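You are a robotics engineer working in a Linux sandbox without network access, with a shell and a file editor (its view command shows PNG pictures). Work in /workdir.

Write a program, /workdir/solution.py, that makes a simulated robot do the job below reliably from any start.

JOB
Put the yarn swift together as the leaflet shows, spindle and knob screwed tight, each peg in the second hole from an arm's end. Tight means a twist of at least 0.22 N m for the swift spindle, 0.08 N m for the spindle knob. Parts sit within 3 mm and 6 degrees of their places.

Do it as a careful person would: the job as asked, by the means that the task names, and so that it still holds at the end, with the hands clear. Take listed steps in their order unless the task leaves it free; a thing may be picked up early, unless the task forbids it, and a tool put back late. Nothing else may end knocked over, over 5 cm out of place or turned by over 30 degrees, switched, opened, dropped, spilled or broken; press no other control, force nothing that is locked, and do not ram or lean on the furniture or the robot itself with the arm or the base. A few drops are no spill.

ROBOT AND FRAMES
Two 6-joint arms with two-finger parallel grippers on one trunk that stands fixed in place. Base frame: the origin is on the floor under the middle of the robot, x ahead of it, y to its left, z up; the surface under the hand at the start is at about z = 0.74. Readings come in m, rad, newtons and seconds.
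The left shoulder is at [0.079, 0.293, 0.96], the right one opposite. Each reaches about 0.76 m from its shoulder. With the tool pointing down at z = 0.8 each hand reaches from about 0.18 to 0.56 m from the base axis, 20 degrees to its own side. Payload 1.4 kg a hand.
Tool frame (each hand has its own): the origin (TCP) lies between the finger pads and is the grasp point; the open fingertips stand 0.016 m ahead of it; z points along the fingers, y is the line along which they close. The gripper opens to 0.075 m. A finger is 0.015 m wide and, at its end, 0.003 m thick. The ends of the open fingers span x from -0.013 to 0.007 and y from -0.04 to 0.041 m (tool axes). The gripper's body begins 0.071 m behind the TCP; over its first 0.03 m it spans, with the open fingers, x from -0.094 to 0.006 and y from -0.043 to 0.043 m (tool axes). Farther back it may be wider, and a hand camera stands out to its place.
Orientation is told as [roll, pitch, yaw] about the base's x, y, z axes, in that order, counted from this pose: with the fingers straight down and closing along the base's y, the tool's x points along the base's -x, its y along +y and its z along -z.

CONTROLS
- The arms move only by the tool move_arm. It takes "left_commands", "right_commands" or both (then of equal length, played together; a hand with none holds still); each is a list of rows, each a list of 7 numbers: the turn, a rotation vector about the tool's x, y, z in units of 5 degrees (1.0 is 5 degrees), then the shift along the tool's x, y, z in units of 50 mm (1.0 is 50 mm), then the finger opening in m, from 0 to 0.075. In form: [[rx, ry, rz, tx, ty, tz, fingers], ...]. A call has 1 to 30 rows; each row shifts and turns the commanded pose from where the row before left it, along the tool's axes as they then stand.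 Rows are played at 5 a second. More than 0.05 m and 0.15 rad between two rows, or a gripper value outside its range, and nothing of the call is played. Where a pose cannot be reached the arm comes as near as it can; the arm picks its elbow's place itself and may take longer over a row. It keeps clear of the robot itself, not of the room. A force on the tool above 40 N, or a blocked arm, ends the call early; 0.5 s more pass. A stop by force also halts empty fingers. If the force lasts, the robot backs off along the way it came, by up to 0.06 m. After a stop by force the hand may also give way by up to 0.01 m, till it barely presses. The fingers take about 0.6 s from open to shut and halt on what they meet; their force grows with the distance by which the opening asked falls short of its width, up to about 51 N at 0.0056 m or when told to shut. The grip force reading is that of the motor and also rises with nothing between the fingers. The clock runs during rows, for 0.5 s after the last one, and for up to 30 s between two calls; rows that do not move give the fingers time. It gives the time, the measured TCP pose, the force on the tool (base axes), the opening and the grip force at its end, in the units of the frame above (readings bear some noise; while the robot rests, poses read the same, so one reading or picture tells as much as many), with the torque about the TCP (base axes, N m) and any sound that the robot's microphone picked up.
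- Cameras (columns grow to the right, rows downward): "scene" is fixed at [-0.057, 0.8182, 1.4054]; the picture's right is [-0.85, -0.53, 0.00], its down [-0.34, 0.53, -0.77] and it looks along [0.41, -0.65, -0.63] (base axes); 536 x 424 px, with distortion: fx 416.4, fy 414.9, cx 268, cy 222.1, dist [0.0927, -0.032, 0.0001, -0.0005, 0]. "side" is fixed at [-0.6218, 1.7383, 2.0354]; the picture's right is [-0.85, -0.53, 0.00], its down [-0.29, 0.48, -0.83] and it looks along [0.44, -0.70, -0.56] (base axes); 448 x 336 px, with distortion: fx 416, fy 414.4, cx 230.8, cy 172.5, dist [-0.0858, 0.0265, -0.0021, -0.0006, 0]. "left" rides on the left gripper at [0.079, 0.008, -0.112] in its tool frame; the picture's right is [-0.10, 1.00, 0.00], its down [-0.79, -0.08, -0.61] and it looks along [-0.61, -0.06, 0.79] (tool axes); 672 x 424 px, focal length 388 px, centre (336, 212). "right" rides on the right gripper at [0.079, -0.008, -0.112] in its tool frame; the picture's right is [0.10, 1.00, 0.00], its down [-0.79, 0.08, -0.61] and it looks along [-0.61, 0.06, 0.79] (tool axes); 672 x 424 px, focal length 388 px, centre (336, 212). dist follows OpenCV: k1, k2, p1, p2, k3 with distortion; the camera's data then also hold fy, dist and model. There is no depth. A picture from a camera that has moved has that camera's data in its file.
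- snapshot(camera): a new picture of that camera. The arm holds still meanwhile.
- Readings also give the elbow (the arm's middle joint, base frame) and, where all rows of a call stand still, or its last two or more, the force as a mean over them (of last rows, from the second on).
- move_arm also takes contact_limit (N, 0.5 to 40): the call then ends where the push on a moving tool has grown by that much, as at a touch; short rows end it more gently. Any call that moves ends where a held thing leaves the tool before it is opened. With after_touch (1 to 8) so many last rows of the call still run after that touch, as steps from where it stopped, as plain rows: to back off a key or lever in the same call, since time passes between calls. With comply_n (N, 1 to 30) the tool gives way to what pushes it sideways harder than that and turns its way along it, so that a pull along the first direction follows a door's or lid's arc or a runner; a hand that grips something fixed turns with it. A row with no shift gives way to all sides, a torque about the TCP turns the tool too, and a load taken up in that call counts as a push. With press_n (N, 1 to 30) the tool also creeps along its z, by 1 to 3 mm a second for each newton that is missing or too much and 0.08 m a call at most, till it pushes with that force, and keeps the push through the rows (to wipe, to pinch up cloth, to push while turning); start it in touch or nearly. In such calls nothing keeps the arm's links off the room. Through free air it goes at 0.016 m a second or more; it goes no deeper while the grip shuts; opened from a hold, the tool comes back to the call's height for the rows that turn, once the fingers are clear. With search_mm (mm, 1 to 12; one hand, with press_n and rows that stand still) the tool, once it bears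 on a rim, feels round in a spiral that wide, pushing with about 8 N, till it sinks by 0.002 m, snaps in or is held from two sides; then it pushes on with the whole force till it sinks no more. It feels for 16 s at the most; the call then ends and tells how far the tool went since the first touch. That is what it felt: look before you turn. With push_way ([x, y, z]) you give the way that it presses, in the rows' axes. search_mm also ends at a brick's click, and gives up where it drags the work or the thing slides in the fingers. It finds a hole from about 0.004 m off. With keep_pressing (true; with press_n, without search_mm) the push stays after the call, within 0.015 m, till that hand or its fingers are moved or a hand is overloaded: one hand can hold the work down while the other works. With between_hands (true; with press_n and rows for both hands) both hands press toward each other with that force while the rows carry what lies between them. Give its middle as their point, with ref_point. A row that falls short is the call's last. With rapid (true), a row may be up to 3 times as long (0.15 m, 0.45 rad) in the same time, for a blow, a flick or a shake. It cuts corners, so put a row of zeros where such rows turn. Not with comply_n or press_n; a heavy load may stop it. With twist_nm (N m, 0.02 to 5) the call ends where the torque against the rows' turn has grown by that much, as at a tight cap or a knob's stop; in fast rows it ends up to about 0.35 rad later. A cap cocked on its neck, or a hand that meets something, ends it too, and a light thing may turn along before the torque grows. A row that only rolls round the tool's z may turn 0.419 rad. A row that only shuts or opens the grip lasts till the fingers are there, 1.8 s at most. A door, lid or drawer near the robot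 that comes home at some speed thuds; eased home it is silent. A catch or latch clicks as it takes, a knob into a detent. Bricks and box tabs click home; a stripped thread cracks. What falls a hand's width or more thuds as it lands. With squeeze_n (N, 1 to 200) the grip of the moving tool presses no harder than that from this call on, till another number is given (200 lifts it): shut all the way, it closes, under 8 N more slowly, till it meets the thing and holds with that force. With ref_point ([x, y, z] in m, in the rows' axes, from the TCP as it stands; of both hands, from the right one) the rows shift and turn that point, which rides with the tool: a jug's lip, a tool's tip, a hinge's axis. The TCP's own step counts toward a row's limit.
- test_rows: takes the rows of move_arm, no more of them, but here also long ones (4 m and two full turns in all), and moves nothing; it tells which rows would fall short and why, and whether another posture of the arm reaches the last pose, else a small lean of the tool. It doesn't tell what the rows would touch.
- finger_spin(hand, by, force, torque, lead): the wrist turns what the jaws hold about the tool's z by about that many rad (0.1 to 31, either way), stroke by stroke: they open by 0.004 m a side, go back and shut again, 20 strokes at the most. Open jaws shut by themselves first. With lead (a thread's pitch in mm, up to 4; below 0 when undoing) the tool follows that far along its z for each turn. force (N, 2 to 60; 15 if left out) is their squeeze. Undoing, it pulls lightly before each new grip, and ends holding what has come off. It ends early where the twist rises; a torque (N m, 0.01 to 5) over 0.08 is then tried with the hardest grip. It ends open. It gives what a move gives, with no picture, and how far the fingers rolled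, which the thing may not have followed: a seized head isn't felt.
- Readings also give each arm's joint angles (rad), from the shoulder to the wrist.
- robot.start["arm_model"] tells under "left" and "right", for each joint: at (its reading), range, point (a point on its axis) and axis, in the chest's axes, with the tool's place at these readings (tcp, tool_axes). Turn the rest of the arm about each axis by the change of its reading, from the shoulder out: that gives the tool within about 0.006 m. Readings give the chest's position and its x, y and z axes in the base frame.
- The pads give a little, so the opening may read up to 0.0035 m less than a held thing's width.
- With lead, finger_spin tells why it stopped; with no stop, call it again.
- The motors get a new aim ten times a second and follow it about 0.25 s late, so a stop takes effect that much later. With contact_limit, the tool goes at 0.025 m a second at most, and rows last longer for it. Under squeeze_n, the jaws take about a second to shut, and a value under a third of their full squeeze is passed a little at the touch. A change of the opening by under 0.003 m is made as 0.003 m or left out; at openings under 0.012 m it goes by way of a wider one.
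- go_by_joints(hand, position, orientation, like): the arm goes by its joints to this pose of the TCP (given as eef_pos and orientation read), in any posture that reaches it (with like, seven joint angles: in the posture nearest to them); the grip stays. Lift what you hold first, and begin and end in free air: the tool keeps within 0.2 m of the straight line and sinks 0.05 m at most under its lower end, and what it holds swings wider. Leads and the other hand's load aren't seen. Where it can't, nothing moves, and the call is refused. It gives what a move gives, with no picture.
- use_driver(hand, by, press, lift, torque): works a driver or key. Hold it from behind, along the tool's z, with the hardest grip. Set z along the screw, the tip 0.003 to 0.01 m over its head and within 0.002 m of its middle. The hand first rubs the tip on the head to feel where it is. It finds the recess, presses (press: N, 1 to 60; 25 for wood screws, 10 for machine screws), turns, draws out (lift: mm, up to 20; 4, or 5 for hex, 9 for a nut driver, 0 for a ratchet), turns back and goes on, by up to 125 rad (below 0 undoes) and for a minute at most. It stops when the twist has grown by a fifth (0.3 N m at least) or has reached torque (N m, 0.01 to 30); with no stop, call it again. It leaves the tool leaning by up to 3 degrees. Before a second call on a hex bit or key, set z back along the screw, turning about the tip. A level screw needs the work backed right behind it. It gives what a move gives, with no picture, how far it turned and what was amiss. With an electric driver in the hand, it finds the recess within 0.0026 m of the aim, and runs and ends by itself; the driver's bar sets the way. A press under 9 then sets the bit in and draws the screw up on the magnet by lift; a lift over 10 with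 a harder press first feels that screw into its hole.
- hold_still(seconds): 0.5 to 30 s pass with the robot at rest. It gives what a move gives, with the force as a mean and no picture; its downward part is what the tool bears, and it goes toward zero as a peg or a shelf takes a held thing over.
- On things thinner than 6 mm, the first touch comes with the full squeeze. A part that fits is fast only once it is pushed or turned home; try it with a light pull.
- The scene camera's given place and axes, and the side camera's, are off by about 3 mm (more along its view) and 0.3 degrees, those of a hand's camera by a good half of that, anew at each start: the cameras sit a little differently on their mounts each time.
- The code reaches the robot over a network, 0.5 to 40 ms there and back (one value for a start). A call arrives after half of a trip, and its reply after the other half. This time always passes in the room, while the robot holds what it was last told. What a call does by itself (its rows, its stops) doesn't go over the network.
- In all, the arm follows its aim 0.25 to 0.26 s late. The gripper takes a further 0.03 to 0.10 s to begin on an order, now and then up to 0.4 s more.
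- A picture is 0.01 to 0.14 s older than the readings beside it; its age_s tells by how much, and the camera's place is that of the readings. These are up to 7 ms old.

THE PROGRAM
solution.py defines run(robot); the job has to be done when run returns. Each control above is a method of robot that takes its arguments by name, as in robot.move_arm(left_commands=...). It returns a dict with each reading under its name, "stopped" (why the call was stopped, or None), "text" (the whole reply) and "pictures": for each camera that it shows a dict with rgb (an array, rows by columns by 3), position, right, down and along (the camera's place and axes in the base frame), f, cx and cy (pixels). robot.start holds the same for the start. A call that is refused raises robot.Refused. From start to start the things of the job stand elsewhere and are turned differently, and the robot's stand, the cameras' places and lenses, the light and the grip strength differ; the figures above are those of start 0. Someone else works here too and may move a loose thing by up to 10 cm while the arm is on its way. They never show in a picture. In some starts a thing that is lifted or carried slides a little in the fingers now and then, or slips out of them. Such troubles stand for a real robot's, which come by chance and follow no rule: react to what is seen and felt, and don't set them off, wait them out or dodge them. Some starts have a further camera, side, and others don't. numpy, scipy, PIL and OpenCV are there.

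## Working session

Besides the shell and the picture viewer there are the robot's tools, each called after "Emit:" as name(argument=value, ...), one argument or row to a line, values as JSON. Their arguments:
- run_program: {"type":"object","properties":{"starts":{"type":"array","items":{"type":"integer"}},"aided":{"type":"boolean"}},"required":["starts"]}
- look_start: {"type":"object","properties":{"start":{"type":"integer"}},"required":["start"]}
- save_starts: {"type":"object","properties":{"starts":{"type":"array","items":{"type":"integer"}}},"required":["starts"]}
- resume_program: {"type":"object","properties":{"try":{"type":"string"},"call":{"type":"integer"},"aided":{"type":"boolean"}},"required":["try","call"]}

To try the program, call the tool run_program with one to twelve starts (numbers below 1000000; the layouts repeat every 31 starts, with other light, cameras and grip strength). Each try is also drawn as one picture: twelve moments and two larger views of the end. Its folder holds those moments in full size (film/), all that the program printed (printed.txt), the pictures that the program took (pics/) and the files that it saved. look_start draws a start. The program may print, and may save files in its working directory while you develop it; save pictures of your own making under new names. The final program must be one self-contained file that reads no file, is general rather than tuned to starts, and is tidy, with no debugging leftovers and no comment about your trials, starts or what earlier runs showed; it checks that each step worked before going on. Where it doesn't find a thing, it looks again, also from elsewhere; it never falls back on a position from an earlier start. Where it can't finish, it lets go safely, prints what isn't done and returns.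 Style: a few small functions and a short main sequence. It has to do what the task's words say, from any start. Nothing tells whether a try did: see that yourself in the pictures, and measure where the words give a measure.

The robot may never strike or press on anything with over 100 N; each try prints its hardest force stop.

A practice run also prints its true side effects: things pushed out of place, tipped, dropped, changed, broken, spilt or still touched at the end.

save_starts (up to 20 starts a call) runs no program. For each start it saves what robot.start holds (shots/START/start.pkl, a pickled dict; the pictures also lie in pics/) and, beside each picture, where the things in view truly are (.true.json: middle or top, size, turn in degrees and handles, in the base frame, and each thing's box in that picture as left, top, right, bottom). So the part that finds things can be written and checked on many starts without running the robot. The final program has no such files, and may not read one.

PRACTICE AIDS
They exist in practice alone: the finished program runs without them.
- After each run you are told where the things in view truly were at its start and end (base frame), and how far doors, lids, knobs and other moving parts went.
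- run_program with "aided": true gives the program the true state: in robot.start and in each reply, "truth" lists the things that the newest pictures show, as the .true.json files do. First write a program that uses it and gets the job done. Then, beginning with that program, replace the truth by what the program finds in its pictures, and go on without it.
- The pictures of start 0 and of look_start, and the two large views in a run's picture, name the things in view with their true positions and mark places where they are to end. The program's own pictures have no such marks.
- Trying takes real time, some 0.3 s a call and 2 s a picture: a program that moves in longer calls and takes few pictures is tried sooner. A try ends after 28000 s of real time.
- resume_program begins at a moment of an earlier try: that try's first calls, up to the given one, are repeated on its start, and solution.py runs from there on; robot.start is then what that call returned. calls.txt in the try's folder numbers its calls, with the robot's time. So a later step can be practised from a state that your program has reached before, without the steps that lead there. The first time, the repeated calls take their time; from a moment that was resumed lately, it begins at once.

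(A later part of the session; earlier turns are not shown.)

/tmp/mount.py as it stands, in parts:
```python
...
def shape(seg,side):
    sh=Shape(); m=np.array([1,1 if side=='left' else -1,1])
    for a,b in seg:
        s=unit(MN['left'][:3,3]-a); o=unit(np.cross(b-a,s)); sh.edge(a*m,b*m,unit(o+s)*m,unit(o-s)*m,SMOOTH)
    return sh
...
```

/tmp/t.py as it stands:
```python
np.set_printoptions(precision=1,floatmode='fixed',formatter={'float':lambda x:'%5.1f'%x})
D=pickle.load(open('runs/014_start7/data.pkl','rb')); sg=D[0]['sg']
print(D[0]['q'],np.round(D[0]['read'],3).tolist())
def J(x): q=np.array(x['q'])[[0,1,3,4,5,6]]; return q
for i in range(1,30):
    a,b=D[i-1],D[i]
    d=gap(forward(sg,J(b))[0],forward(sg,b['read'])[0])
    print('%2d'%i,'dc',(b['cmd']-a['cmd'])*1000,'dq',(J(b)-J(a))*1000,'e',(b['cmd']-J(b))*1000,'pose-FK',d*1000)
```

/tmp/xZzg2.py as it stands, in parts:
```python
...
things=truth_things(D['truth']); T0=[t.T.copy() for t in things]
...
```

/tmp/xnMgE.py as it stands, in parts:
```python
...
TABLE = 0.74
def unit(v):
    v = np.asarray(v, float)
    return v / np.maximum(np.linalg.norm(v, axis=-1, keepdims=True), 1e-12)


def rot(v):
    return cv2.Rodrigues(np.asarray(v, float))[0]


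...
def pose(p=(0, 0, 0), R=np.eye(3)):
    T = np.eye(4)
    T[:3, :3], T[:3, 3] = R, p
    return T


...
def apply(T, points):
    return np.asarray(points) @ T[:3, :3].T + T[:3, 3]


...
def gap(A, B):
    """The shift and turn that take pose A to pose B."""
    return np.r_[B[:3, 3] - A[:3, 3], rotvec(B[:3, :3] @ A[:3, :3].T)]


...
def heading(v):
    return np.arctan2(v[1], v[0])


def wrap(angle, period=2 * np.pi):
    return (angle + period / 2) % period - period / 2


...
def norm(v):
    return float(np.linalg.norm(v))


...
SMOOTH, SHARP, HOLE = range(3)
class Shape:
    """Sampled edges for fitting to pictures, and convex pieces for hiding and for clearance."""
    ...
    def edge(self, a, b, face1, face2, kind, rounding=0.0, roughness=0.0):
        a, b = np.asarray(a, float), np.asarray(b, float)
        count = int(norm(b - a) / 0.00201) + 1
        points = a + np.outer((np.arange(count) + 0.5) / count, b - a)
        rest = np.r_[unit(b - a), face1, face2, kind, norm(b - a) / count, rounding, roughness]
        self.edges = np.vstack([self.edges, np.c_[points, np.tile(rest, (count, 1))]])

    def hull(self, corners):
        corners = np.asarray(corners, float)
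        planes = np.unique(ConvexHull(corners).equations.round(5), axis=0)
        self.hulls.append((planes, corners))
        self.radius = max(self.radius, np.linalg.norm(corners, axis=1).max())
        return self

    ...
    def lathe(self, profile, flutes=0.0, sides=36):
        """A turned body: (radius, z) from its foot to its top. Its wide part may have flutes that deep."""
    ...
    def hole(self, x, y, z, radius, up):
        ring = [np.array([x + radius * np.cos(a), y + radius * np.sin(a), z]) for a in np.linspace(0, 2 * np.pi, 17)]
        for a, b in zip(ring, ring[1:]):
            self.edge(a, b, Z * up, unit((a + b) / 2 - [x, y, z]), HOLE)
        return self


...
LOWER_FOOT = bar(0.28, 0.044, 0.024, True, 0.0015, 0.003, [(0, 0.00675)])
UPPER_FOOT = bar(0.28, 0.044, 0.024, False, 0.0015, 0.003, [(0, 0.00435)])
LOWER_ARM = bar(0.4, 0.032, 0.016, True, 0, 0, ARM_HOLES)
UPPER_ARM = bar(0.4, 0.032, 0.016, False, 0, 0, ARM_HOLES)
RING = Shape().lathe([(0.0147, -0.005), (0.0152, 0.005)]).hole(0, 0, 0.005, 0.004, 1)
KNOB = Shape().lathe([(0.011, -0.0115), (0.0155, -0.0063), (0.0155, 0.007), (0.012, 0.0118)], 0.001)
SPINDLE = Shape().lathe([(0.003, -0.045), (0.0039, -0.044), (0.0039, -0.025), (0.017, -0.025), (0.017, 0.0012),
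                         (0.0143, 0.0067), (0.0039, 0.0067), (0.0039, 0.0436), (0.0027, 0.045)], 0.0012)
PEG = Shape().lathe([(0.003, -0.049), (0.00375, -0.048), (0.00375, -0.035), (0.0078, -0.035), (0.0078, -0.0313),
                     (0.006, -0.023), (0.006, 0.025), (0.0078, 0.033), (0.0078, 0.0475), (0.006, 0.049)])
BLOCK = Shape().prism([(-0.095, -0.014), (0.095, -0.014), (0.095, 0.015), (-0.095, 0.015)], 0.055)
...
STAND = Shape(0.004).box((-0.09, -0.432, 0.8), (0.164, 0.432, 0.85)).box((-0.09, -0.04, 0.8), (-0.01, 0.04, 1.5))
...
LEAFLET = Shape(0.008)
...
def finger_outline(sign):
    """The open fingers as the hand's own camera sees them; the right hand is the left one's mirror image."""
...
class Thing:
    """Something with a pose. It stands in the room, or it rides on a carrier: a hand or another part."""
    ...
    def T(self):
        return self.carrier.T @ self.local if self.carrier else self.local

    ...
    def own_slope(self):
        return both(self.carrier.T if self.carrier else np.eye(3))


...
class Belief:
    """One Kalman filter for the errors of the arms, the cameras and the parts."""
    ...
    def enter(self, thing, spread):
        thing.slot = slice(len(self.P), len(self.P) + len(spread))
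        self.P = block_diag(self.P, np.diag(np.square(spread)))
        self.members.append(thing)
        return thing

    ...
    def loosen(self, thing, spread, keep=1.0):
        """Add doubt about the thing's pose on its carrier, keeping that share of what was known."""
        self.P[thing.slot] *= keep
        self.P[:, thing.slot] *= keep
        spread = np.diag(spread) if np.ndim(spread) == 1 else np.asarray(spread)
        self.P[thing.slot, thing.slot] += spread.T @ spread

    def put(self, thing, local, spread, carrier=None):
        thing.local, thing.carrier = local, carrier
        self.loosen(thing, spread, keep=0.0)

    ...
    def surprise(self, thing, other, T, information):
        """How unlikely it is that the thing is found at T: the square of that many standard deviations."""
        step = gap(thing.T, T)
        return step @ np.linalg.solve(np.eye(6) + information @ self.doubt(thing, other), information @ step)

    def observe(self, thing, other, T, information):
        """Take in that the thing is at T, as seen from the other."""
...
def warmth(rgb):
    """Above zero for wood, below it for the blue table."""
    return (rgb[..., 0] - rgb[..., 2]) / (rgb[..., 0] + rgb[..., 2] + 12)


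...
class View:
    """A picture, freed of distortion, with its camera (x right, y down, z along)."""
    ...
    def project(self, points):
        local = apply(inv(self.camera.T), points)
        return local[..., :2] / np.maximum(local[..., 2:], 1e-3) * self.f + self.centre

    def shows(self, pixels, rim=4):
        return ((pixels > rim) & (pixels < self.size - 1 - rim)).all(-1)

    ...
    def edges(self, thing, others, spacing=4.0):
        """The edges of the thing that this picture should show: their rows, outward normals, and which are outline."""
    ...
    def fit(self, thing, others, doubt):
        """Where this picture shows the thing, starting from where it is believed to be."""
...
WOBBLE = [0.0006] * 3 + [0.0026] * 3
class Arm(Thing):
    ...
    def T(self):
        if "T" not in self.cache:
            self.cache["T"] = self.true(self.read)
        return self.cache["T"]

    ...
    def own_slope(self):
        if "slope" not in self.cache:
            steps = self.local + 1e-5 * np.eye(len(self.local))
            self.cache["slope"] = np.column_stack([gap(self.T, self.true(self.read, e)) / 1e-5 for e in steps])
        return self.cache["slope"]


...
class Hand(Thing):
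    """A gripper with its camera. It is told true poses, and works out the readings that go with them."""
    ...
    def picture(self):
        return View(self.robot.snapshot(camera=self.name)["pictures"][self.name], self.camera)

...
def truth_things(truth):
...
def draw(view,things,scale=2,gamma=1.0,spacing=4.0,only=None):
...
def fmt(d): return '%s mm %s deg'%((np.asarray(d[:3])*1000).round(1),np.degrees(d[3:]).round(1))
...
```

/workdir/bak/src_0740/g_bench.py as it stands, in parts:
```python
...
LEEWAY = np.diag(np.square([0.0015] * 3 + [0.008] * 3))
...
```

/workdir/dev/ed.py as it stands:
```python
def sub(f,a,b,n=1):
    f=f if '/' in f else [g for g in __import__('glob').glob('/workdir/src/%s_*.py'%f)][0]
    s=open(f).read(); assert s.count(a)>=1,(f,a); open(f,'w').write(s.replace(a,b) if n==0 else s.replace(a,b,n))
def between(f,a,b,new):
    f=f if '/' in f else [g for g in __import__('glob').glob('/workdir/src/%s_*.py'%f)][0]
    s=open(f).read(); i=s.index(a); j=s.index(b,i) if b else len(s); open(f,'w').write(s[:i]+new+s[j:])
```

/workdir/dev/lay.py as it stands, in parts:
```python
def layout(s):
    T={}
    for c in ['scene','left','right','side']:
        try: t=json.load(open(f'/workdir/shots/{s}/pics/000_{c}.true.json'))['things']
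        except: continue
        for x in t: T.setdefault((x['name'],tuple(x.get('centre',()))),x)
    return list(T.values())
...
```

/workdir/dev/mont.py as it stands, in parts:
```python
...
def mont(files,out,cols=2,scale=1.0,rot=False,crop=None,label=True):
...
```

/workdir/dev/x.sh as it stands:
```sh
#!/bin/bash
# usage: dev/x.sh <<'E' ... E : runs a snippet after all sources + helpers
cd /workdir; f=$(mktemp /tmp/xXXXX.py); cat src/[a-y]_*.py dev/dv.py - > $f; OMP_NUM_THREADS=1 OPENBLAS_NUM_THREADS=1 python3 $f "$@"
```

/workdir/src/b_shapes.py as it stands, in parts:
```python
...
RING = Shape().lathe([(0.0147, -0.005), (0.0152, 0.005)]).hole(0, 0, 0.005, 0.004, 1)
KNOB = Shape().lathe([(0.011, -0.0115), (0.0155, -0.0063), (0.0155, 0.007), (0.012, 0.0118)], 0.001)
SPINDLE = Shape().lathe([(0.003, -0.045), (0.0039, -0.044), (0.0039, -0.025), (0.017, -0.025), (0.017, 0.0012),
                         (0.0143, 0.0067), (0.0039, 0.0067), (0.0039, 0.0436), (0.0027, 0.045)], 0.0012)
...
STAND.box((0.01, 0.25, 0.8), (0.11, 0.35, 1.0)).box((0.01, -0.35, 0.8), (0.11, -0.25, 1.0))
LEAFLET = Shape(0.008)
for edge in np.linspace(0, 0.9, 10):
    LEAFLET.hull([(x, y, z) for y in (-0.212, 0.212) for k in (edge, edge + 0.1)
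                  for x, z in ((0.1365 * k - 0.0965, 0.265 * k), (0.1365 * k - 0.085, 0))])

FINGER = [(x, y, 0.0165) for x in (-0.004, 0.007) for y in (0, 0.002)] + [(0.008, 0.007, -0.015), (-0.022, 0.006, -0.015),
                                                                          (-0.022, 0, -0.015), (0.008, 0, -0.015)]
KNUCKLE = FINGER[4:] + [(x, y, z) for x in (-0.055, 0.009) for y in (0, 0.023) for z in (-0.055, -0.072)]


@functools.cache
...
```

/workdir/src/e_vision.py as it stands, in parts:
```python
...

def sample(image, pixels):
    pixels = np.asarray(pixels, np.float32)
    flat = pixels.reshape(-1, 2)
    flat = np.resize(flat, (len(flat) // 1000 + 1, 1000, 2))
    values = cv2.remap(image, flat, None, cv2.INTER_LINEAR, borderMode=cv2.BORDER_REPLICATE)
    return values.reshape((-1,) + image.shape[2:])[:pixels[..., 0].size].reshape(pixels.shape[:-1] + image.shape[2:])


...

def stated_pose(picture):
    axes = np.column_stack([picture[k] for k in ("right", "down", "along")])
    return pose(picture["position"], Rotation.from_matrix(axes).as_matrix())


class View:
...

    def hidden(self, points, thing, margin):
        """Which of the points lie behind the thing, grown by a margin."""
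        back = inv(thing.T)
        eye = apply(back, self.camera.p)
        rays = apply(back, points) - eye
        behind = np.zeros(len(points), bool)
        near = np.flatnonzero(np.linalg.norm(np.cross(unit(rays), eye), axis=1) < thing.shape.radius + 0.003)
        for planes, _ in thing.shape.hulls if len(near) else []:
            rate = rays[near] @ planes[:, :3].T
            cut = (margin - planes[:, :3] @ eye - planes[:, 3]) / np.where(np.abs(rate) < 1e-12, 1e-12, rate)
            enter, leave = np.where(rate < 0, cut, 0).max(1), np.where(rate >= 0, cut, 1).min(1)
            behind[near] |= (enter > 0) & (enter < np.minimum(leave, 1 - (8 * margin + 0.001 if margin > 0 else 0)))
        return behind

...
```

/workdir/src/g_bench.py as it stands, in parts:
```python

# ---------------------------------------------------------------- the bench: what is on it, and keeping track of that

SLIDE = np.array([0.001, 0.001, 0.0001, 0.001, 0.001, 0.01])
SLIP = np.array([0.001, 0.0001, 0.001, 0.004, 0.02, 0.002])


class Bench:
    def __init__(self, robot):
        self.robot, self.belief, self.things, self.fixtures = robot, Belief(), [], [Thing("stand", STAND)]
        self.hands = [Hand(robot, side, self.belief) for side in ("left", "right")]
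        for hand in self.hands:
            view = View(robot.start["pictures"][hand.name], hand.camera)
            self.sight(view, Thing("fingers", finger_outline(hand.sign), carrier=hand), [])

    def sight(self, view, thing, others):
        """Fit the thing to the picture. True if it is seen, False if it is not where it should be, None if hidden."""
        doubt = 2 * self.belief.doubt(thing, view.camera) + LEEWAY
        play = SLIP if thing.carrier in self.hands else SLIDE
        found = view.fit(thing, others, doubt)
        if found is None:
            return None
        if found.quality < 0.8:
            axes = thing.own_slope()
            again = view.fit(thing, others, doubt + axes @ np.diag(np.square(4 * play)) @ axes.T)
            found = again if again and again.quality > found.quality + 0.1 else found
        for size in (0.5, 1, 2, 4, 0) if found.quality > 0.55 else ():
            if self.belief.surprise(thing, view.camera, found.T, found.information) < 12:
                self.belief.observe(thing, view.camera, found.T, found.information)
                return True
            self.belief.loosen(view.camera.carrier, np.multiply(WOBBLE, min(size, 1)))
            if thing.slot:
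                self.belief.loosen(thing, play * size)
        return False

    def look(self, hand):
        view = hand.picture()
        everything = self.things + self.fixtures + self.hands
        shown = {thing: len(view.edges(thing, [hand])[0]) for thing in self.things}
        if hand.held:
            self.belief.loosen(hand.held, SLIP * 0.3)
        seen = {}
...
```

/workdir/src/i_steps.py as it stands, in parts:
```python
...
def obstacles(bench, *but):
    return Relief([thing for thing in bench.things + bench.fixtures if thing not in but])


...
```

View /workdir/m.png

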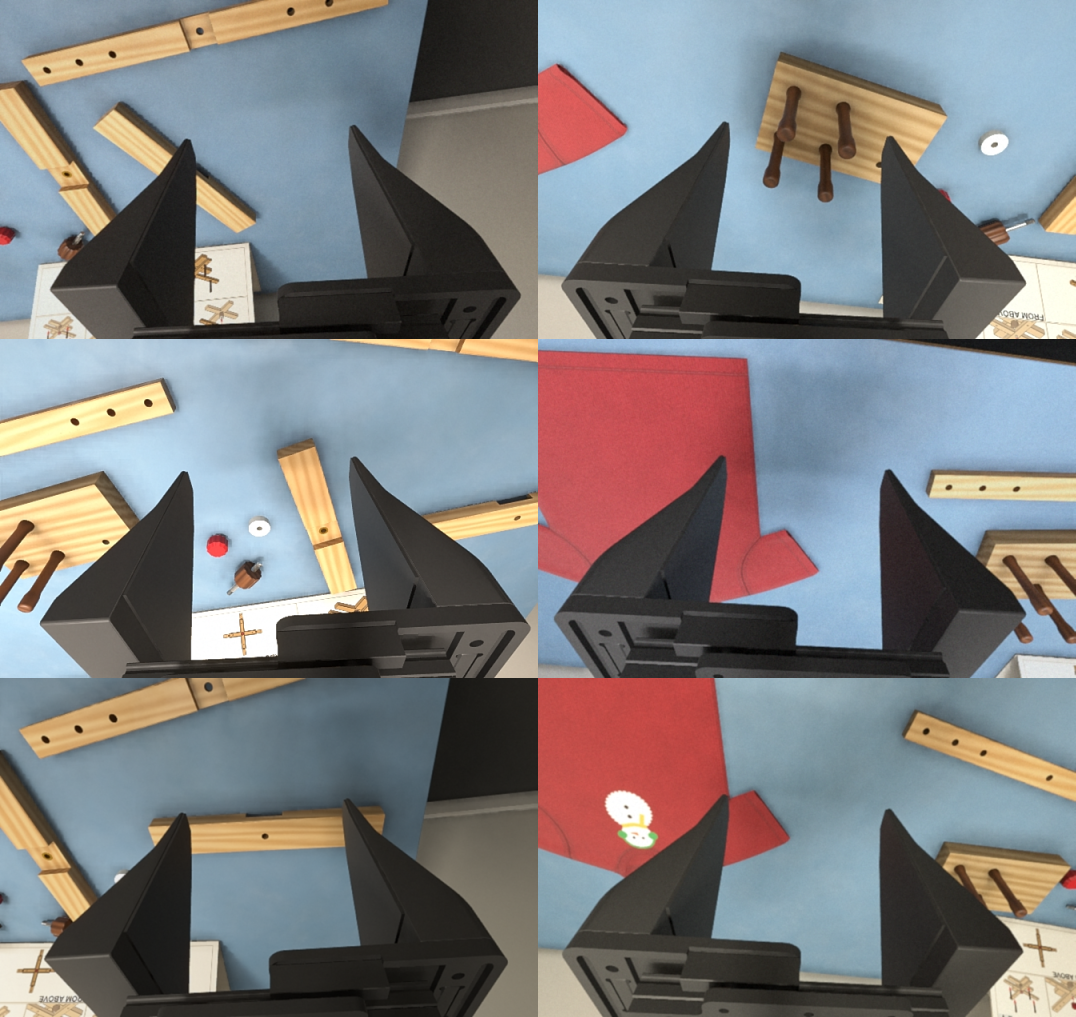

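```bash
cd /workdir; PYTHONPATH=dev python3 - <<'E'
from ed import *
between('b','LEAFLET = Shape(0.008)','FINGER = [','''LEAFLET = Shape(0.008)
for share in np.linspace(0, 0.9, 10):
    LEAFLET.hull([(x, y, z) for y in (-0.215, 0.215) for k in (share, share + 0.1)
                  for x, z in ((0.1365 * k - 0.005, 0.265 * k), (0.1365 * k + 0.01, 0))])
PAGE = np.array([(0, -0.212, 0), (0, 0.212, 0), (0.1365, 0.212, 0.265), (0.1365, -0.212, 0.265)])
for a, b in zip(PAGE, np.roll(PAGE, -1, 0)):
    front, out = unit([-0.265, 0, 0.1365]), unit((a + b) / 2 - PAGE.mean(0))
    LEAFLET.edge(a, b, unit(front + out / 20), unit(out / 20 - front), SMOOTH, roughness=0.002)

''')
sub('b','KNOB = Shape().lathe([(0.011, -0.0115), (0.0155, -0.0063), (0.0155, 0.007), (0.012, 0.0118)], 0.001)',
 'KNOB = Shape().lathe([(0.011, -0.0115), (0.0155, -0.0063), (0.0155, 0.007), (0.012, 0.0118)], 0.001)\nKNOB.hole(0, 0, -0.0115, 0.004, -1)')
sub('e','''    def hidden(self, points, thing, margin):''','''    def colours(self):
        """How much each pixel looks like table, light wood, dark wood, red and white, judged against the table's blue."""
        logs, blue = np.log(self.rgb + 4), warmth(self.rgb) < -0.08
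        r, g, b = np.moveaxis(logs - (np.median(logs[blue], 0) if blue.any() else 5), 2, 0)
        warm, red = ramp(r - b, 0.4, 0.6), ramp(r - g, 0.7, 0.95)
        return np.dstack([ramp(r - b, 0.18, 0.08) * ramp(g, -0.9, -0.6), warm * (1 - red) * ramp(g, -0.6, -0.3),
                          warm * (1 - red) * ramp(g, -0.15, -0.4), red, ramp(r - b, 0.08, 0.16) * (1 - warm) * ramp(r, 0.1, 0.25)])

    def from_above(self, image, z):
        """The image laid on the level plane at that height, cell by cell."""
        pixels = self.project(np.dstack([PLAN, np.full(PLAN.shape[:2], z)]))
        return sample(image, pixels) * self.shows(pixels)

    def hidden(self, points, thing, margin):''')
sub('e','''def stated_pose(picture):''','''def ramp(values, low, high):
    return np.clip((values - low) / (high - low), 0, 1).astype(np.float32)


def stated_pose(picture):''')
sub('e','''def sample(image, pixels):''','''BLUE, WOOD, BROWN, RED, WHITE = range(5)
STEP = 0.004
PLAN = np.dstack(np.meshgrid(np.arange(0.1, 0.86, STEP), np.arange(-0.5, 0.86, STEP), indexing="ij"))


def sample(image, pixels):''')
open('src/g_bench.py','w').write('''

# ---------------------------------------------------------------- the bench: what is on it, and keeping track of that

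class Kind(NamedTuple):
    """A kind of thing, and the patch of colour by which it is found."""
    shape: Shape
    colour: int
    patch: tuple  # its length and width
    rests: tuple  # the poses in which the thing may be, with the patch's middle over the origin


def flat(height):
    return pose(Z * (TABLE + height))


def on_side(height, shift=0.0):
    return pose((shift, 0, TABLE + height), rot(Y * np.pi / 2))


KINDS = {"leaflet": Kind(LEAFLET, WHITE, (0.02, 0.42), [pose((-0.01, 0, TABLE))]),
         "block": Kind(BLOCK, WOOD, (0.19, 0.11), [flat(0.015)]),
         "lower arm": Kind(LOWER_ARM, WOOD, (0.4, 0.032), [flat(0.008)]),
         "upper arm": Kind(UPPER_ARM, WOOD, (0.4, 0.032), [flat(0.008)]),
         "lower foot": Kind(LOWER_FOOT, WOOD, (0.28, 0.044), [flat(0.012)]),
         "upper foot": Kind(UPPER_FOOT, WOOD, (0.28, 0.044), [flat(0.012)]),
         "knob": Kind(KNOB, RED, (0.028, 0.028), [flat(0.0115), on_side(0.0155)]),
         "ring": Kind(RING, WHITE, (0.024, 0.024), [flat(0.005)]),
         "spindle": Kind(SPINDLE, BROWN, (0.03, 0.03), [flat(0.055), on_side(0.017, 0.009)]),
         "peg": Kind(PEG, BROWN, (0.09, 0.012), [on_side(0.0078)])}
PEG_HOLES = [pose((x, y, 0.05)) for x in (0.015, 0.07) for y in (-0.028, 0.028)]
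SLIDE = np.array([0.001, 0.001, 0.0001, 0.001, 0.001, 0.01])
SLIP = np.array([0.001, 0.0001, 0.001, 0.004, 0.02, 0.002])


def patches(plan, size):
    """The likeliest few places and yaws of a patch of that size, in a plan that is 1 on its colour and -1 on the table."""
    yaws = np.arange(-18, 18) * np.pi / 36 if size[0] != size[1] else [0]
    span = np.arange(-(n := int(max(size) / 2 / STEP) + 9), n + 1) * STEP
    x, y = np.meshgrid(span, span, indexing="ij")
    scores = []
    for c, s in zip(np.cos(yaws), np.sin(yaws)):
        beyond = np.maximum(np.abs(c * x + s * y) - size[0] / 2, np.abs(c * y - s * x) - size[1] / 2)
        inside, around = beyond < 0, np.abs(beyond - 0.018) < 0.007
        scores.append(cv2.filter2D(plan, -1, inside / inside.sum() - around / around.sum(), borderType=cv2.BORDER_CONSTANT))
    best, which = np.max(scores, 0), np.argmax(scores, 0)
    for _ in range(3):
        cell = np.unravel_index(best.argmax(), best.shape)
        if best[cell] > 0.6:
            yield pose((*PLAN[cell], 0), rot(Z * yaws[which[cell]]))
        best[np.linalg.norm(PLAN - PLAN[cell], axis=2) < 0.02 + max(size) / 4] = 0


def levelled(T, rest):
    """The pose nearest to T in which a thing rests like that."""
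    axis = 2 if abs(rest[2, 2]) < 0.6 else 0
    return pose((*T[:2, 3], rest[2, 3]), rot(Z * heading(T[:3, axis])) @ rest[:3, :3])


class Bench:
    def __init__(self, robot):
        self.robot, self.belief = robot, Belief()
        self.hands = [Hand(robot, side, self.belief) for side in ("left", "right")]
        self.parts = {name: self.belief.enter(Thing(name, kind.shape), SLIDE) for name, kind in KINDS.items() if name != "peg"}
        self.pegs = [self.belief.enter(Thing("peg", PEG, hole, self.parts["block"]), [0.0005] * 3 + [0.015] * 3) for hole in PEG_HOLES]
        self.things, self.table = [Thing("stand", STAND)], np.zeros(PLAN.shape[:2], np.uint8)
        self.scene = self.belief.enter(Thing("camera", local=stated_pose(robot.start["pictures"]["scene"])), [0.004] * 3 + [0.005] * 3)
        for hand in self.hands:
            view = View(robot.start["pictures"][hand.name], hand.camera)
            self.sight(view, Thing("fingers", finger_outline(hand.sign), carrier=hand))

    def others(self, thing):
        return [other for other in self.things + self.hands if other is not thing and thing.name != "fingers"]

    def sight(self, view, thing):
        """Fit the thing to the picture. True if it is seen, False if it is not where it should be, None if hidden."""
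        doubt = 2 * self.belief.doubt(thing, view.camera) + LEEWAY
        play = SLIP if thing.carrier in self.hands else SLIDE
        found = view.fit(thing, self.others(thing), doubt)
        if found is None:
            return None
        if found.quality < 0.8:
            axes = thing.own_slope()
            again = view.fit(thing, self.others(thing), doubt + axes @ np.diag(np.square(4 * play)) @ axes.T)
            found = again if again and again.quality > found.quality + 0.1 else found
        for size in (0.5, 1, 2, 4, 0) if found.quality > 0.55 else ():
            if self.belief.surprise(thing, view.camera, found.T, found.information) < 12:
                self.belief.observe(thing, view.camera, found.T, found.information)
                return True
            self.belief.loosen(view.camera.carrier, np.multiply(WOBBLE, min(size, 1)))
            if thing.slot:
                self.belief.loosen(thing, play * size)
        return False

    def look(self, hand):
        self.view = view = hand.picture()
        shown = {thing: len(view.edges(thing, [hand])[0]) for thing in self.things if thing.name not in ("stand", "leaflet")}
        if hand.held:
            self.belief.loosen(hand.held, SLIP * 0.3)
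        seen = {}
        for _ in range(2):
            for thing in sorted(shown, key=shown.get, reverse=True):
                if shown[thing] and seen.get(thing, False) is False:
                    seen[thing] = self.sight(view, thing)
        return seen

    def find(self, view, thing):
        """Search the whole picture for a thing whose place is not known."""
        kind, colours = KINDS[thing.name], view.colours()
        self.table |= view.from_above(colours[..., BLUE], TABLE) > 0.9
        image = colours[..., kind.colour] - colours[..., BLUE]
        for other in self.things[1:]:
            for _, corners in other.shape.hulls if KINDS[other.name].colour == kind.colour else ():
                cv2.fillConvexPoly(image, cv2.convexHull(view.project(apply(other.T, corners)).clip(-999, 1999).astype(np.int32)), 0)
        best = (0.7, None)
        for rest in kind.rests:
            on_its_side = abs(rest[2, 2]) < 0.6
            for place in patches(view.from_above(image, rest[2, 3]), kind.patch):
                for turn in np.arange(0, 2 * np.pi, np.pi if thing.name == "peg" else np.pi / 6) if on_its_side else [0]:
                    trial = Thing(thing.name, thing.shape, place @ pose(R=rot(Z * turn)) @ rest)
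                    level = np.diag([0, 0, 1, 1, 1, 0])
                    spread = [0.007, 0.007, 0.001] + ([0.15] * 3 if on_its_side else [0.005, 0.005, 0.04])
                    found = view.fit(trial, self.others(thing), level @ self.belief.doubt(trial, view.camera) @ level + np.diag(np.square(spread)))
                    FOUND.append((thing.name, found))
                    if found and found.count > 20 and found.quality > best[0]:
                        best = (found.quality, found, rest, spread)
        if best[1] is None:
            return False
        _, found, rest, spread = best
        self.belief.put(thing, levelled(found.T, rest), np.multiply(spread, [10, 10, 0.3, 1, 1, 5]))
        self.belief.observe(thing, view.camera, found.T, found.information)
        self.things.append(thing)
        return True
FOUND=[]
''')
sub('i','for thing in bench.things + bench.fixtures if','for thing in bench.things if')
E
cat > dev/dettest.py <<'E'
exec(open('/workdir/dev/lay.py').read())
class R0:
    def __init__(r,s): r.start=pickle.load(open('shots/%d/start.pkl'%s,'rb'))
    def snapshot(r,camera): return r.start
def err(t,tr):
    c=[u for u in tr if u.name.split()[-1]==t.name.split()[-1]]
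    if not c: return None,'?'
    u=min(c,key=lambda u:norm(u.p-t.p)); ax=2 if abs(u.T[2,2])<.6 else 0
    y=np.degrees(wrap(heading(t.T[:3,ax])-heading(u.T[:3,ax]),2*np.pi if ax==2 else np.pi)) if ax==2 or u.shape.radius>.1 else 0
    return u,(norm(u.p-t.p)*1000,y)
E
cat dev/dettest.py - > /tmp/t.py <<'E'
for s in map(int,sys.argv[1:]):
    B=Bench(R0(s)); tr=truth_things(layout(s)); v=View(B.robot.start['pictures']['scene'],B.scene); out=[]; t0=time.time()
    for t in B.parts.values():
        FOUND.clear(); ok=B.find(v,t); q=sorted([(round(f.quality,2),f.count) for _,f in FOUND if f],reverse=True)
        u,e=err(t,tr); nm=t.name.replace('lower ','L').replace('upper ','U')[:4]
        out.append('%s %s%s'%(nm,'-' if not ok else '?' if not u else '%.0f/%.0f%s'%(*e,'!!' if e[0]>15 or abs(e[1])>8 else ''),q[0] if q else ''))
    print(s,' '.join(out).replace('np.float64','').replace(', ',','),'%.0fs'%(time.time()-t0))
E
dev/x.sh $(seq 0 15) < /tmp/t.py
```

```text
0 leaf ?((0.91),35) bloc 12/0((0.92),68) Larm 5/-0((0.89),156) Uarm -((0.25),130) Lfoo 7/-0((0.98),106) Ufoo 4/0((0.89),110) knob 272/0!!((0.97),16) ring -((0.03),20) spin -((0.42),21) 3s
1 leaf ?((0.81),35) bloc ?((0.94),63) Larm -((0.6),89) Uarm 4/-0((0.71),83) Lfoo -((0.58),95) Ufoo -((0.54),69) knob -((0.97),12) ring -((1.0),14) spin 3/8!!((0.86),26) 2s
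2 leaf ?((0.86),26) bloc 7/0((0.99),65) Larm 10/0((0.94),109) Uarm 8/1((0.97),96) Lfoo 9/-0((0.91),103) Ufoo 8/-0((0.94),106) knob -((1.0),13) ring -((0.83),14) spin 8/-4((0.84),27) 2s
3 leaf ?((0.97),36) bloc 9/-0((1.0),50) Larm 8/0((0.8),114) Uarm 8/-1((0.75),181) Lfoo 8/-0((0.83),112) Ufoo 8/0((0.89),114) knob 107/0!!((1.0),15) ring -((0.47),16) spin 10/-4((0.94),28) 2s
4 leaf -((0.65),46) bloc 8/0((0.98),129) Larm 8/1((0.97),144) Uarm 8/0((0.91),159) Lfoo 9/0((0.93),128) Ufoo 9/-0((0.94),66) knob -((0.91),20) ring 9/0((0.82),25) spin 10/-5((0.9),32) 3s
5 leaf ?((0.9),30) bloc 2/-0((0.96),82) Larm 3/0((0.99),82) Uarm -((0.4),92) Lfoo 3/-0((0.85),77) Ufoo -((0.16),61) knob -((0.94),13) ring -((0.92),15) spin 3/0((0.82),22) 2s
6 leaf ?((0.94),36) bloc -((0.46),54) Larm 6/-0((0.95),100) Uarm 6/-0((0.93),91) Lfoo 5/-1((0.98),21) Ufoo 6/0((0.87),93) knob 9/0((0.97),16) ring -((0.86),17) spin -((0.63),32) 2s
7 leaf - bloc 2/0((1.0),111) Larm 2/-0((0.9),227) Uarm -((0.37),121) Lfoo 4/1((0.94),145) Ufoo 6/0((1.0),103) knob 7/0((0.93),23) ring 5/0((0.95),24) spin 4/5((0.9),46) 4s
8 leaf ?((0.75),50) bloc 4/0((1.0),94) Larm 3/0((0.85),216) Uarm 4/0((0.96),204) Lfoo 4/0((0.95),92) Ufoo 4/0((1.0),61) knob 5/0((1.0),16) ring -((1.0),20) spin 5/0((0.92),37) 4s
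9 leaf - bloc 2/0((1.0),98) Larm 1/0((0.86),164) Uarm -((0.23),183) Lfoo 0/-0((0.98),130) Ufoo 4/0((0.76),77) knob 365/0!!((0.95),19) ring -((0.1),25) spin 2/0((0.8),39) 4s
10 leaf ?((0.81),37) bloc -((0.63),92) Larm 10/0((0.98),97) Uarm 10/0((0.98),89) Lfoo 11/-0((0.96),106) Ufoo 11/-0((0.93),17) knob -((0.97),14) ring -((0.88),18) spin 9/2((0.91),27) 3s
11 leaf ?((0.77),32) bloc 15/1!!((0.95),64) Larm 10/-1((0.97),132) Uarm 13/-1((0.97),78) Lfoo 12/-0((0.96),98) Ufoo 8/-0((1.0),77) knob 14/0((1.0),14) ring -((0.04),13) spin 26/142!!((0.87),23) 2s
12 leaf ?((0.94),35) bloc ?((1.0),55) Larm 6/-0((0.96),196) Uarm 6/-0((0.99),75) Lfoo 6/-0((0.83),115) Ufoo 6/-1((0.94),125) knob 8/0((0.97),15) ring -((0.83),20) spin -((0.71),18) 3s
13 leaf ?((0.85),27) bloc -((0.43),49) Larm 13/-0((0.74),82) Uarm 11/0((0.71),114) Lfoo 12/-0((0.95),83) Ufoo 12/1((0.93),30) knob -((0.96),12) ring -((0.85),15) spin -((0.64),23) 2s
14 leaf ?((0.95),40) bloc -((0.11),99) Larm 10/-0((0.96),200) Uarm 12/0((0.7),106) Lfoo 12/-0((0.74),130) Ufoo 10/-0((0.81),120) knob 16/0!!((1.0),15) ring -((0.93),17) spin -((0.81),19) 3s
15 leaf -((0.64),32) bloc 6/0((0.86),89) Larm 9/0((0.91),132) Uarm -((0.44),145) Lfoo 7/0((0.94),98) Ufoo 8/-1((0.91),36) knob -((0.94),14) ring -((0.87),17) spin 7/0((0.78),25) 2s
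```

```bash
cd /workdir; PYTHONPATH=dev python3 - <<'E'
from ed import *
sub('b','(-0.215, 0.215)','(-0.212, 0.212)')
sub('b','((0.1365 * k - 0.005, 0.265 * k), (0.1365 * k + 0.01, 0))','((0.1365 * k, 0.265 * k), (0.1365 * k + 0.01, 0))')
sub('g','''        inside, around = beyond < 0, np.abs(beyond - 0.018) < 0.007
        scores.append(cv2.filter2D(plan, -1, inside / inside.sum() - around / around.sum(), borderType=cv2.BORDER_CONSTANT))
''','''        inside, around = (cv2.filter2D(plan, -1, part / part.sum(), borderType=cv2.BORDER_CONSTANT)
                          for part in (beyond < 0, np.abs(beyond - 0.018) < 0.007))
        scores.append((inside > 0.35) * (inside - around))
''')
E
cat dev/dettest.py - > /tmp/t.py <<'E'
ims=[]
for s in map(int,sys.argv[1:]):
    B=Bench(R0(s)); v=View(B.robot.start['pictures']['scene'],B.scene); t=B.parts['leaflet']
    FOUND.clear(); ok=B.find(v,t); q=sorted([(round(f.quality,2),f.count) for _,f in FOUND if f],reverse=True)
    tr=[u for u in layout(s) if u['name']=='leaflet']
    print(s,ok,str(q).replace('np.float64',''),(t.p*1000).round(),'%.1f'%np.degrees(heading(t.T[:3,0])),tr and (tr[0]['centre'],tr[0]['yaw']+90,tr[0].get('size')))
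    if len(ims)<6: ims.append(draw(v,[t],1.0))
mont(ims,'m.png',3,1,label=False)
E
dev/x.sh 0 7 9 4 15 5 10 11 13 14 17 18 20 21 23 < /tmp/t.py
```

```text
0 True [((0.7), 120), ((0.28), 80), ((0.1), 140)] [647. 123. 740.] 0.7 ([0.734, 0.13, 0.873], 0.0, [0.42, 0.193, 0.265])
7 True [((0.9), 98), ((0.31), 76)] [618.   9. 740.] 2.1 ([0.718, 0.019, 0.873], 2.0, [0.42, 0.193, 0.265])
9 False [((0.42), 132), ((0.12), 143)] [0. 0. 0.] 0.0 ([0.7, 0.315, 0.873], -4.0, [0.42, 0.193, 0.265])
4 False [((0.6), 154), ((0.28), 113), ((-0.01), 160)] [0. 0. 0.] 0.0 []
15 True [((0.72), 110), ((0.33), 55), ((-0.03), 133)] [677. 369. 740.] -1.8 ([0.773, 0.36, 0.873], -2.0, [0.42, 0.193, 0.265])
5 False [((0.69), 103), ((0.26), 75), ((0.17), 77)] [0. 0. 0.] 0.0 ([0.709, 0.284, 0.873], 0.0, [0.42, 0.193, 0.265])
10 False [((0.67), 123), ((0.18), 75), ((0.04), 132)] [0. 0. 0.] 0.0 ([0.734, 0.13, 0.873], 0.0, [0.42, 0.193, 0.265])
11 False [((0.43), 116), ((-0.16), 91)] [0. 0. 0.] 0.0 ([0.734, 0.13, 0.873], 0.0, [0.42, 0.193, 0.265])
13 True [((0.71), 92), ((0.05), 97), ((-0.0), 105)] [614. 192. 740.] 0.2 ([0.712, 0.203, 0.873], 1.0, [0.42, 0.193, 0.265])
14 True [((0.88), 139), ((0.19), 92), ((0.09), 78)] [619.  69. 740.] 2.9 ([0.724, 0.067, 0.873], 2.0, [0.42, 0.193, 0.265])
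17 False [((0.64), 116), ((0.33), 87), ((0.3), 63)] [0. 0. 0.] 0.0 ([0.734, 0.23, 0.873], 0.0, [0.42, 0.193, 0.265])
18 True [((0.75), 118), ((0.16), 42), ((0.08), 132)] [632.  94. 740.] 4.1 ([0.719, 0.106, 0.873], 4.0, [0.42, 0.193, 0.265])
20 False [((0.46), 155)] [0. 0. 0.] 0.0 ([0.702, 0.089, 0.873], 3.0, [0.42, 0.193, 0.265])
21 True [((0.76), 149)] [626. 172. 740.] 1.6 ([0.717, 0.156, 0.873], 1.0, [0.42, 0.193, 0.265])
23 False [((0.43), 121)] [0. 0. 0.] 0.0 ([0.719, 0.222, 0.873], -2.0, [0.42, 0.193, 0.265])
```

View /workdir/m.png

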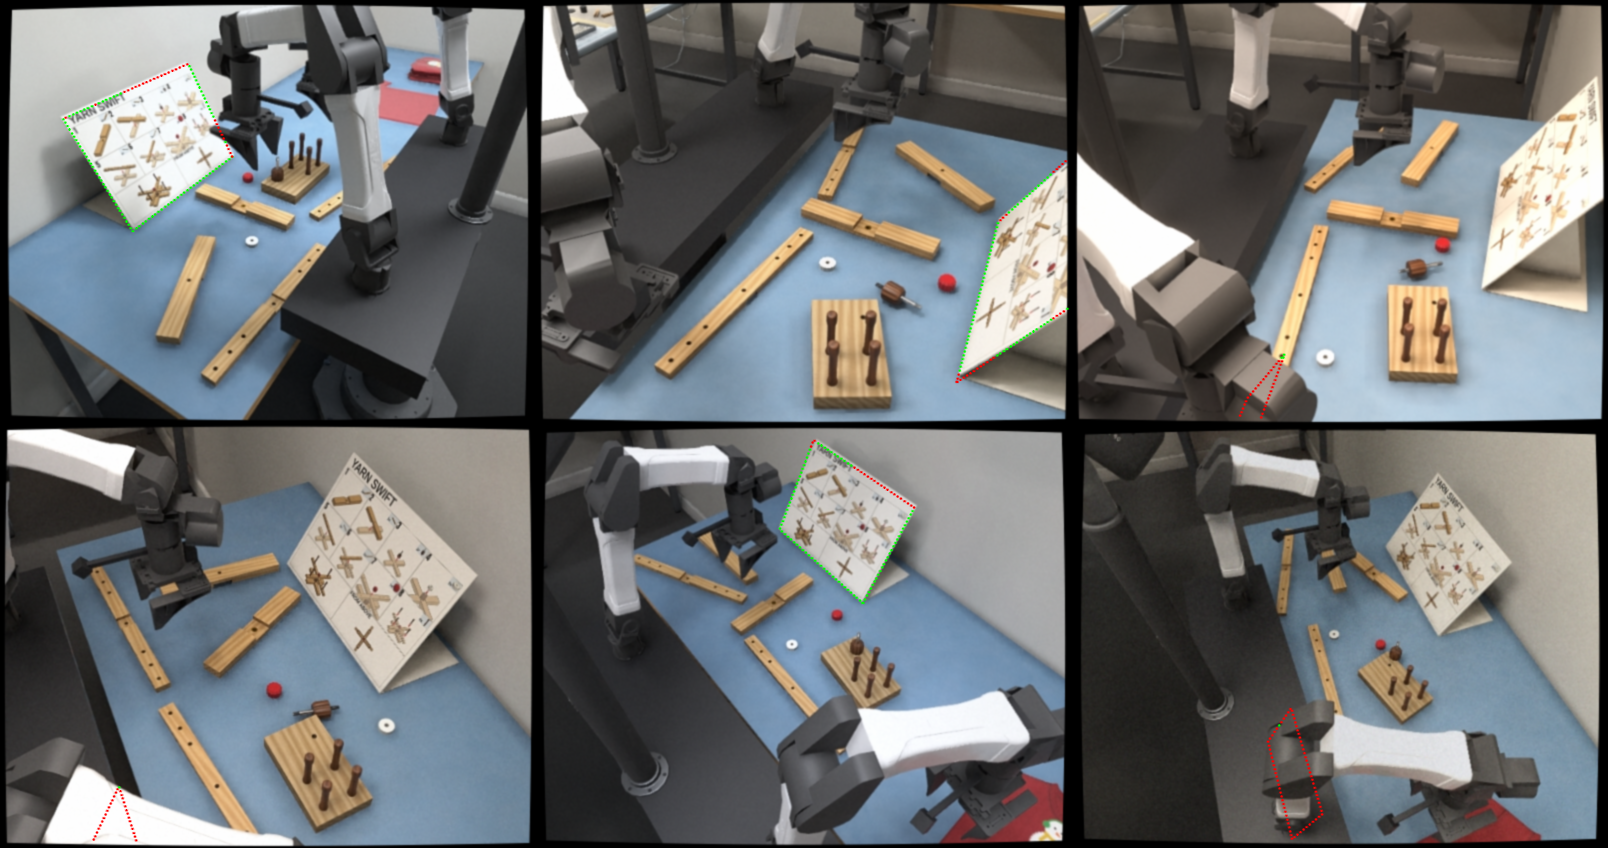

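```bash
cd /workdir; PYTHONPATH=dev python3 - <<'E'
from ed import *
between('b','PAGE = np.array','FINGER = [','''PAGE = np.array([(0.045, -0.21, 0.087), (0, -0.21, 0), (0, 0.21, 0), (0.045, 0.21, 0.087)])
for a, b, out in zip(PAGE, PAGE[1:], (-Y, unit([-0.1365, 0, -0.265]), Y)):
    front = unit([-0.265, 0, 0.1365])
    LEAFLET.edge(a, b, unit(front + out / 20), unit(out / 20 - front), SMOOTH, roughness=0.002)

''')
sub('g','''                    if found and found.count > 20 and found.quality > best[0]:''','''                    if found and found.count > 20 and found.quality > best[0] and eigh(found.information[:2, :2])[0][0] > 0.002 ** -2:''')
E
cat dev/dettest.py - > /tmp/t.py <<'E'
for s in map(int,sys.argv[1:]):
    B=Bench(R0(s)); tr=truth_things(layout(s)); v=View(B.robot.start['pictures']['scene'],B.scene); t0=time.time(); how={}
    for t in list(B.parts.values())[:6]:
        if B.find(v,t): how[t]='s'
    for h in B.hands:
        seen=B.look(h)
        for t in seen: how[t]+={True:'+',False:'!',None:'.'}[seen[t]]
        for t in B.parts.values():
            if t not in B.things and B.find(B.view,t): how[t]=h.name[0]
    out=[]
    for t in B.parts.values():
        nm=t.name.replace('lower ','L').replace('upper ','U')[:3]
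        if t not in how: out.append(nm+' -'); continue
        u,e=err(t,tr)
        if t.name=='leaflet':
            c=[x for x in layout(s) if x['name']=='leaflet']
            if c: u=t; e=(norm(apply(t.T,X*.0965)[:2]-c[0]['centre'][:2])*1000,np.degrees(heading(t.T[:3,0]))-90-c[0]['yaw'])
        out.append('%s %s %s'%(nm,how[t],'?' if not u else '%.0f/%.0f%s%s'%(*e,'!!' if e[0]>15 or abs(e[1])>8 else '','~' if u.name!=t.name else '')))
    print(s,' | '.join(out),'%.0fs'%(time.time()-t0))
E
cp /tmp/t.py dev/t_det.py; (dev/x.sh $(seq 0 15) < /tmp/t.py > /tmp/o1 & dev/x.sh $(seq 16 30) < /tmp/t.py > /tmp/o2; wait); cat /tmp/o1 /tmp/o2
```

```text
0 lea s 5/0 | blo s++ 3/-0 | Lar s 2/-0 | Uar - | Lfo s!+ 3/-1 | Ufo s+ 2/0 | kno r 6/0 | rin l+ 1/0 | spi l+ 2/0 9s
1 lea s ? | blo s! ? | Lar l 11/-4 | Uar - | Lfo - | Ufo l 16/-4!! | kno - | rin r 35/0!! | spi l 29/-1!! 7s
2 lea - | blo s+ 3/0 | Lar s 5/0~ | Uar s 4/1~ | Lfo s++ 3/-0 | Ufo s+ 4/-0 | kno l! 5/0 | rin r 2/0 | spi r 2/-2 8s
3 lea - | blo s+ 6/-0 | Lar s 5/0~ | Uar s+ 6/-1~ | Lfo s++ 5/0 | Ufo s+ 5/0 | kno l 9/0 | rin r 4/0 | spi - 6s
4 lea s ? | blo s++ 8/0 | Lar s+ 7/1 | Uar s++ 7/0 | Lfo s+ 8/0 | Ufo s+ 7/0 | kno l 13/0 | rin - | spi - 7s
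5 lea - | blo s++ 1/-0 | Lar - | Uar - | Lfo s+ 2/0 | Ufo l 2/0 | kno l 2/0 | rin l 1/0 | spi l 2/0 8s
6 lea s ? | blo l+ 9/-1 | Lar s+ 5/-0 | Uar - | Lfo s+ 6/-0 | Ufo s+ 7/-1 | kno r 15/0!! | rin - | spi r 10/-3 9s
7 lea - | blo s++ 5/0 | Lar s++ 5/-0~ | Uar - | Lfo s+ 7/1 | Ufo s+ 8/1 | kno l. 7/0 | rin l 7/0 | spi l+ 6/-4 7s
8 lea - | blo s++ 5/0 | Lar s 4/0 | Uar s++ 5/-0 | Lfo s+ 5/0 | Ufo s+ 4/0 | kno l. 5/0 | rin l 4/0 | spi l+ 5/0 5s
9 lea l 5/1 | blo s++ 2/0 | Lar s.+ 2/0~ | Uar - | Lfo s+ 4/-0 | Ufo l 6/0 | kno l 3/0 | rin r 3/0 | spi l 3/1 7s
10 lea s 7/0 | blo l+ 1/0 | Lar s 7/0 | Uar l+ 1/0 | Lfo s! 9/-0 | Ufo l 3/0 | kno - | rin - | spi l. 1/2 7s
11 lea - | blo s++ 8/0 | Lar s 5/-1 | Uar s++ 8/-1 | Lfo s++ 6/-0 | Ufo s+ 4/-0 | kno l+ 8/0 | rin r 9/0 | spi - 7s
12 lea - | blo s+ ? | Lar s+ 4/-0 | Uar - | Lfo s+ 3/-0 | Ufo s+ 4/-1 | kno l 2/0 | rin - | spi - 7s
13 lea - | blo - | Lar - | Uar l+ 6/0 | Lfo s+ 4/-0 | Ufo l 4/-0 | kno l 4/0 | rin - | spi l 4/-4 8s
14 lea s 10/-1 | blo l+ 11/0 | Lar s++ 10/-0 | Uar s 11/0 | Lfo s++ 11/-0 | Ufo s++ 10/-0 | kno - | rin r 12/0 | spi r 11/-1 7s
15 lea - | blo s!+ 11/0 | Lar s+ 15/0 | Uar - | Lfo s! 12/0 | Ufo l 29/0!! | kno - | rin l 33/0!! | spi - 9s
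16 lea - | blo l+ 3/-0 | Lar l 2/-1 | Uar l+ 3/-1 | Lfo l+ 2/-0 | Ufo - | kno r 9/0 | rin l 2/0 | spi - 9s
17 lea s 5/0 | blo s++ 7/-0 | Lar s 5/-0 | Uar s+ 5/-0 | Lfo s+ 6/-0 | Ufo l 6/0 | kno l 9/0 | rin l 6/0 | spi l 7/0 7s
18 lea - | blo l+ 7/0 | Lar s 5/0 | Uar - | Lfo s+. 3/0 | Ufo s+ 4/0 | kno l+ 4/0 | rin l+ 6/0 | spi r 3/-11!! 9s
19 lea - | blo s++ 4/-0 | Lar s+ 7/-1 | Uar s.+ 4/-1 | Lfo s+ 7/0 | Ufo l 12/-0 | kno - | rin - | spi - 7s
20 lea s 1/-0 | blo s++ 1/0 | Lar s 2/0 | Uar s++ 1/-0 | Lfo s+ 1/-0 | Ufo s+ 1/-0 | kno l 1/0 | rin l 1/0 | spi - 8s
21 lea - | blo s++ 7/0 | Lar s 6/-0 | Uar s++ 7/-0 | Lfo s+ 6/-0 | Ufo s+ 6/-0 | kno l 6/0 | rin l 5/0 | spi - 7s
22 lea - | blo s++ 5/-0 | Lar - | Uar - | Lfo s+ 9/0 | Ufo - | kno l 6/0 | rin - | spi l 7/-0 7s
23 lea - | blo s++ 8/-0 | Lar s++ 7/0~ | Uar s+ 5/0~ | Lfo s+ 5/0 | Ufo l 4/-1 | kno l 6/0 | rin l 6/0 | spi l 6/-0 5s
24 lea s ? | blo l+ 2/0 | Lar s+ 2/1 | Uar l+ 1/0 | Lfo s+ 2/0 | Ufo s+ 3/0 | kno l 6/0 | rin l 2/0 | spi l 3/-0 6s
25 lea - | blo s+ 4/0 | Lar s+ 3/-0 | Uar s+ 3/0 | Lfo s 2/0 | Ufo s+ 4/0 | kno l 3/0 | rin l 3/0 | spi - 6s
26 lea s ? | blo s++ 6/-0 | Lar s++ 5/0~ | Uar - | Lfo s+ 6/1 | Ufo s+ 6/0 | kno - | rin l 6/0 | spi l 6/-1 6s
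27 lea s ? | blo r 4/-0 | Lar - | Uar l+ 3/-0 | Lfo s+ 2/-1 | Ufo - | kno l 1/0 | rin l 2/0 | spi r 3/1 9s
28 lea s ? | blo s++ 4/-1 | Lar s+ 3/0 | Uar r 4/-0 | Lfo s+ 2/0 | Ufo s+ 3/0 | kno - | rin l 4/0 | spi - 6s
29 lea s ? | blo s++ 3/-0 | Lar s+ 5/-0 | Uar s++ 3/0 | Lfo s+ 4/1 | Ufo s+ 4/0 | kno l 8/0 | rin l 3/0 | spi l+ 4/-0 4s
30 lea - | blo s++ 2/-1 | Lar s++ 2/0~ | Uar l 3/-0~ | Lfo s+ 3/-0 | Ufo s+ 3/-0 | kno - | rin l 3/0 | spi l. 3/0 6s
```

```bash
cd /workdir; cat dev/dettest.py - > /tmp/t.py <<'E'
ims=[]
for s in map(int,sys.argv[1:]):
    B=Bench(R0(s)); v=View(B.robot.start['pictures']['scene'],B.scene)
    for t in list(B.parts.values())[:6]: B.find(v,t)
    h=B.hands[0]; v=h.picture(); ims.append(draw(v,B.things[1:]+[h],1.0))
    _f=View.fit
    def f(self,t,o,d):
        r=_f(self,t,o,d); print('  ',t.name,r and (round(r.met,2),round(r.weakest,2),r.count,fmt(gap(t.T,r.T)))); return r
    View.fit=f; print(s); B.look(h); View.fit=_f
    ims.append(draw(v,B.things[1:]+[h],1.0))
mont(ims,'m.png',2,.8,label=False)
E
dev/x.sh 0 1 10 15 < /tmp/t.py | sed 's/np.float64//g'
```

```text
0
   lower foot ((0.75), (0.07), 292, '[  1.  -11.1  -6.4] mm [-2.5 -2.1 -1. ] deg')
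   lower foot ((0.75), (0.07), 292, '[  1.  -11.1  -6.4] mm [-2.6 -2.1 -1. ] deg')
   upper foot ((1.0), (1.0), 211, '[ 4.3 -8.9 -8.8] mm [-1.5 -0.5 -1.4] deg')
   block ((0.89), (0.64), 183, '[-6.1  4.9 10.1] mm [-1.4 -0.5 -1.1] deg')
   lower foot ((0.6), (0.46), 265, '[-0.1  0.1  0.4] mm [-0.2  0.1  0.1] deg')
   lower foot ((0.61), (0.46), 265, '[-0.   0.1  0.4] mm [-0.2  0.1  0.1] deg')
1
10
   lower foot ((0.68), (0.03), 232, '[28.9  3.5  2.2] mm [ 0.2 -1.9 -1.5] deg')
   lower foot ((0.68), (0.03), 232, '[29.   3.5  2.1] mm [ 0.1 -1.9 -1.5] deg')
   lower foot ((0.68), (0.03), 232, '[28.9  3.5  2.2] mm [ 0.2 -1.9 -1.5] deg')
   lower foot ((0.68), (0.03), 232, '[29.   3.5  2.1] mm [ 0.1 -1.9 -1.5] deg')
15
   lower foot ((0.66), (0.07), 217, '[ 37.3 -18.3   1.7] mm [-0.5 -2.2 -5.5] deg')
   lower foot ((0.66), (0.07), 216, '[ 37.5 -18.3   1.4] mm [-0.6 -2.1 -5.5] deg')
   lower arm ((0.83), (0.24), 189, '[10.5 29.4 -0.8] mm [ 1.6  0.2 -4.5] deg')
   lower arm ((0.69), (0.08), 209, '[20.3  8.8 -5.3] mm [ 0.3 -0.9 -5.3] deg')
   block ((0.51), (0.19), 148, '[ 5.4 -9.5 26.8] mm [-2.3 -0.1 -1.1] deg')
   block ((0.52), (0.19), 148, '[  6.2 -10.8  25.5] mm [-2.4 -0.2 -1.5] deg')
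   lower foot ((0.37), (0.01), 194, '[-1.1  6.  -1.9] mm [-0.3 -0.5 -1.3] deg')
   lower foot ((0.38), (0.0), 192, '[-0.3  6.2 -1.2] mm [ 0.1 -0.  -1.3] deg')
   block ((0.51), (0.19), 148, '[ 5.4 -9.5 26.8] mm [-2.3 -0.1 -1.1] deg')
   block ((0.52), (0.19), 148, '[  6.2 -10.8  25.5] mm [-2.4 -0.2 -1.5] deg')
```

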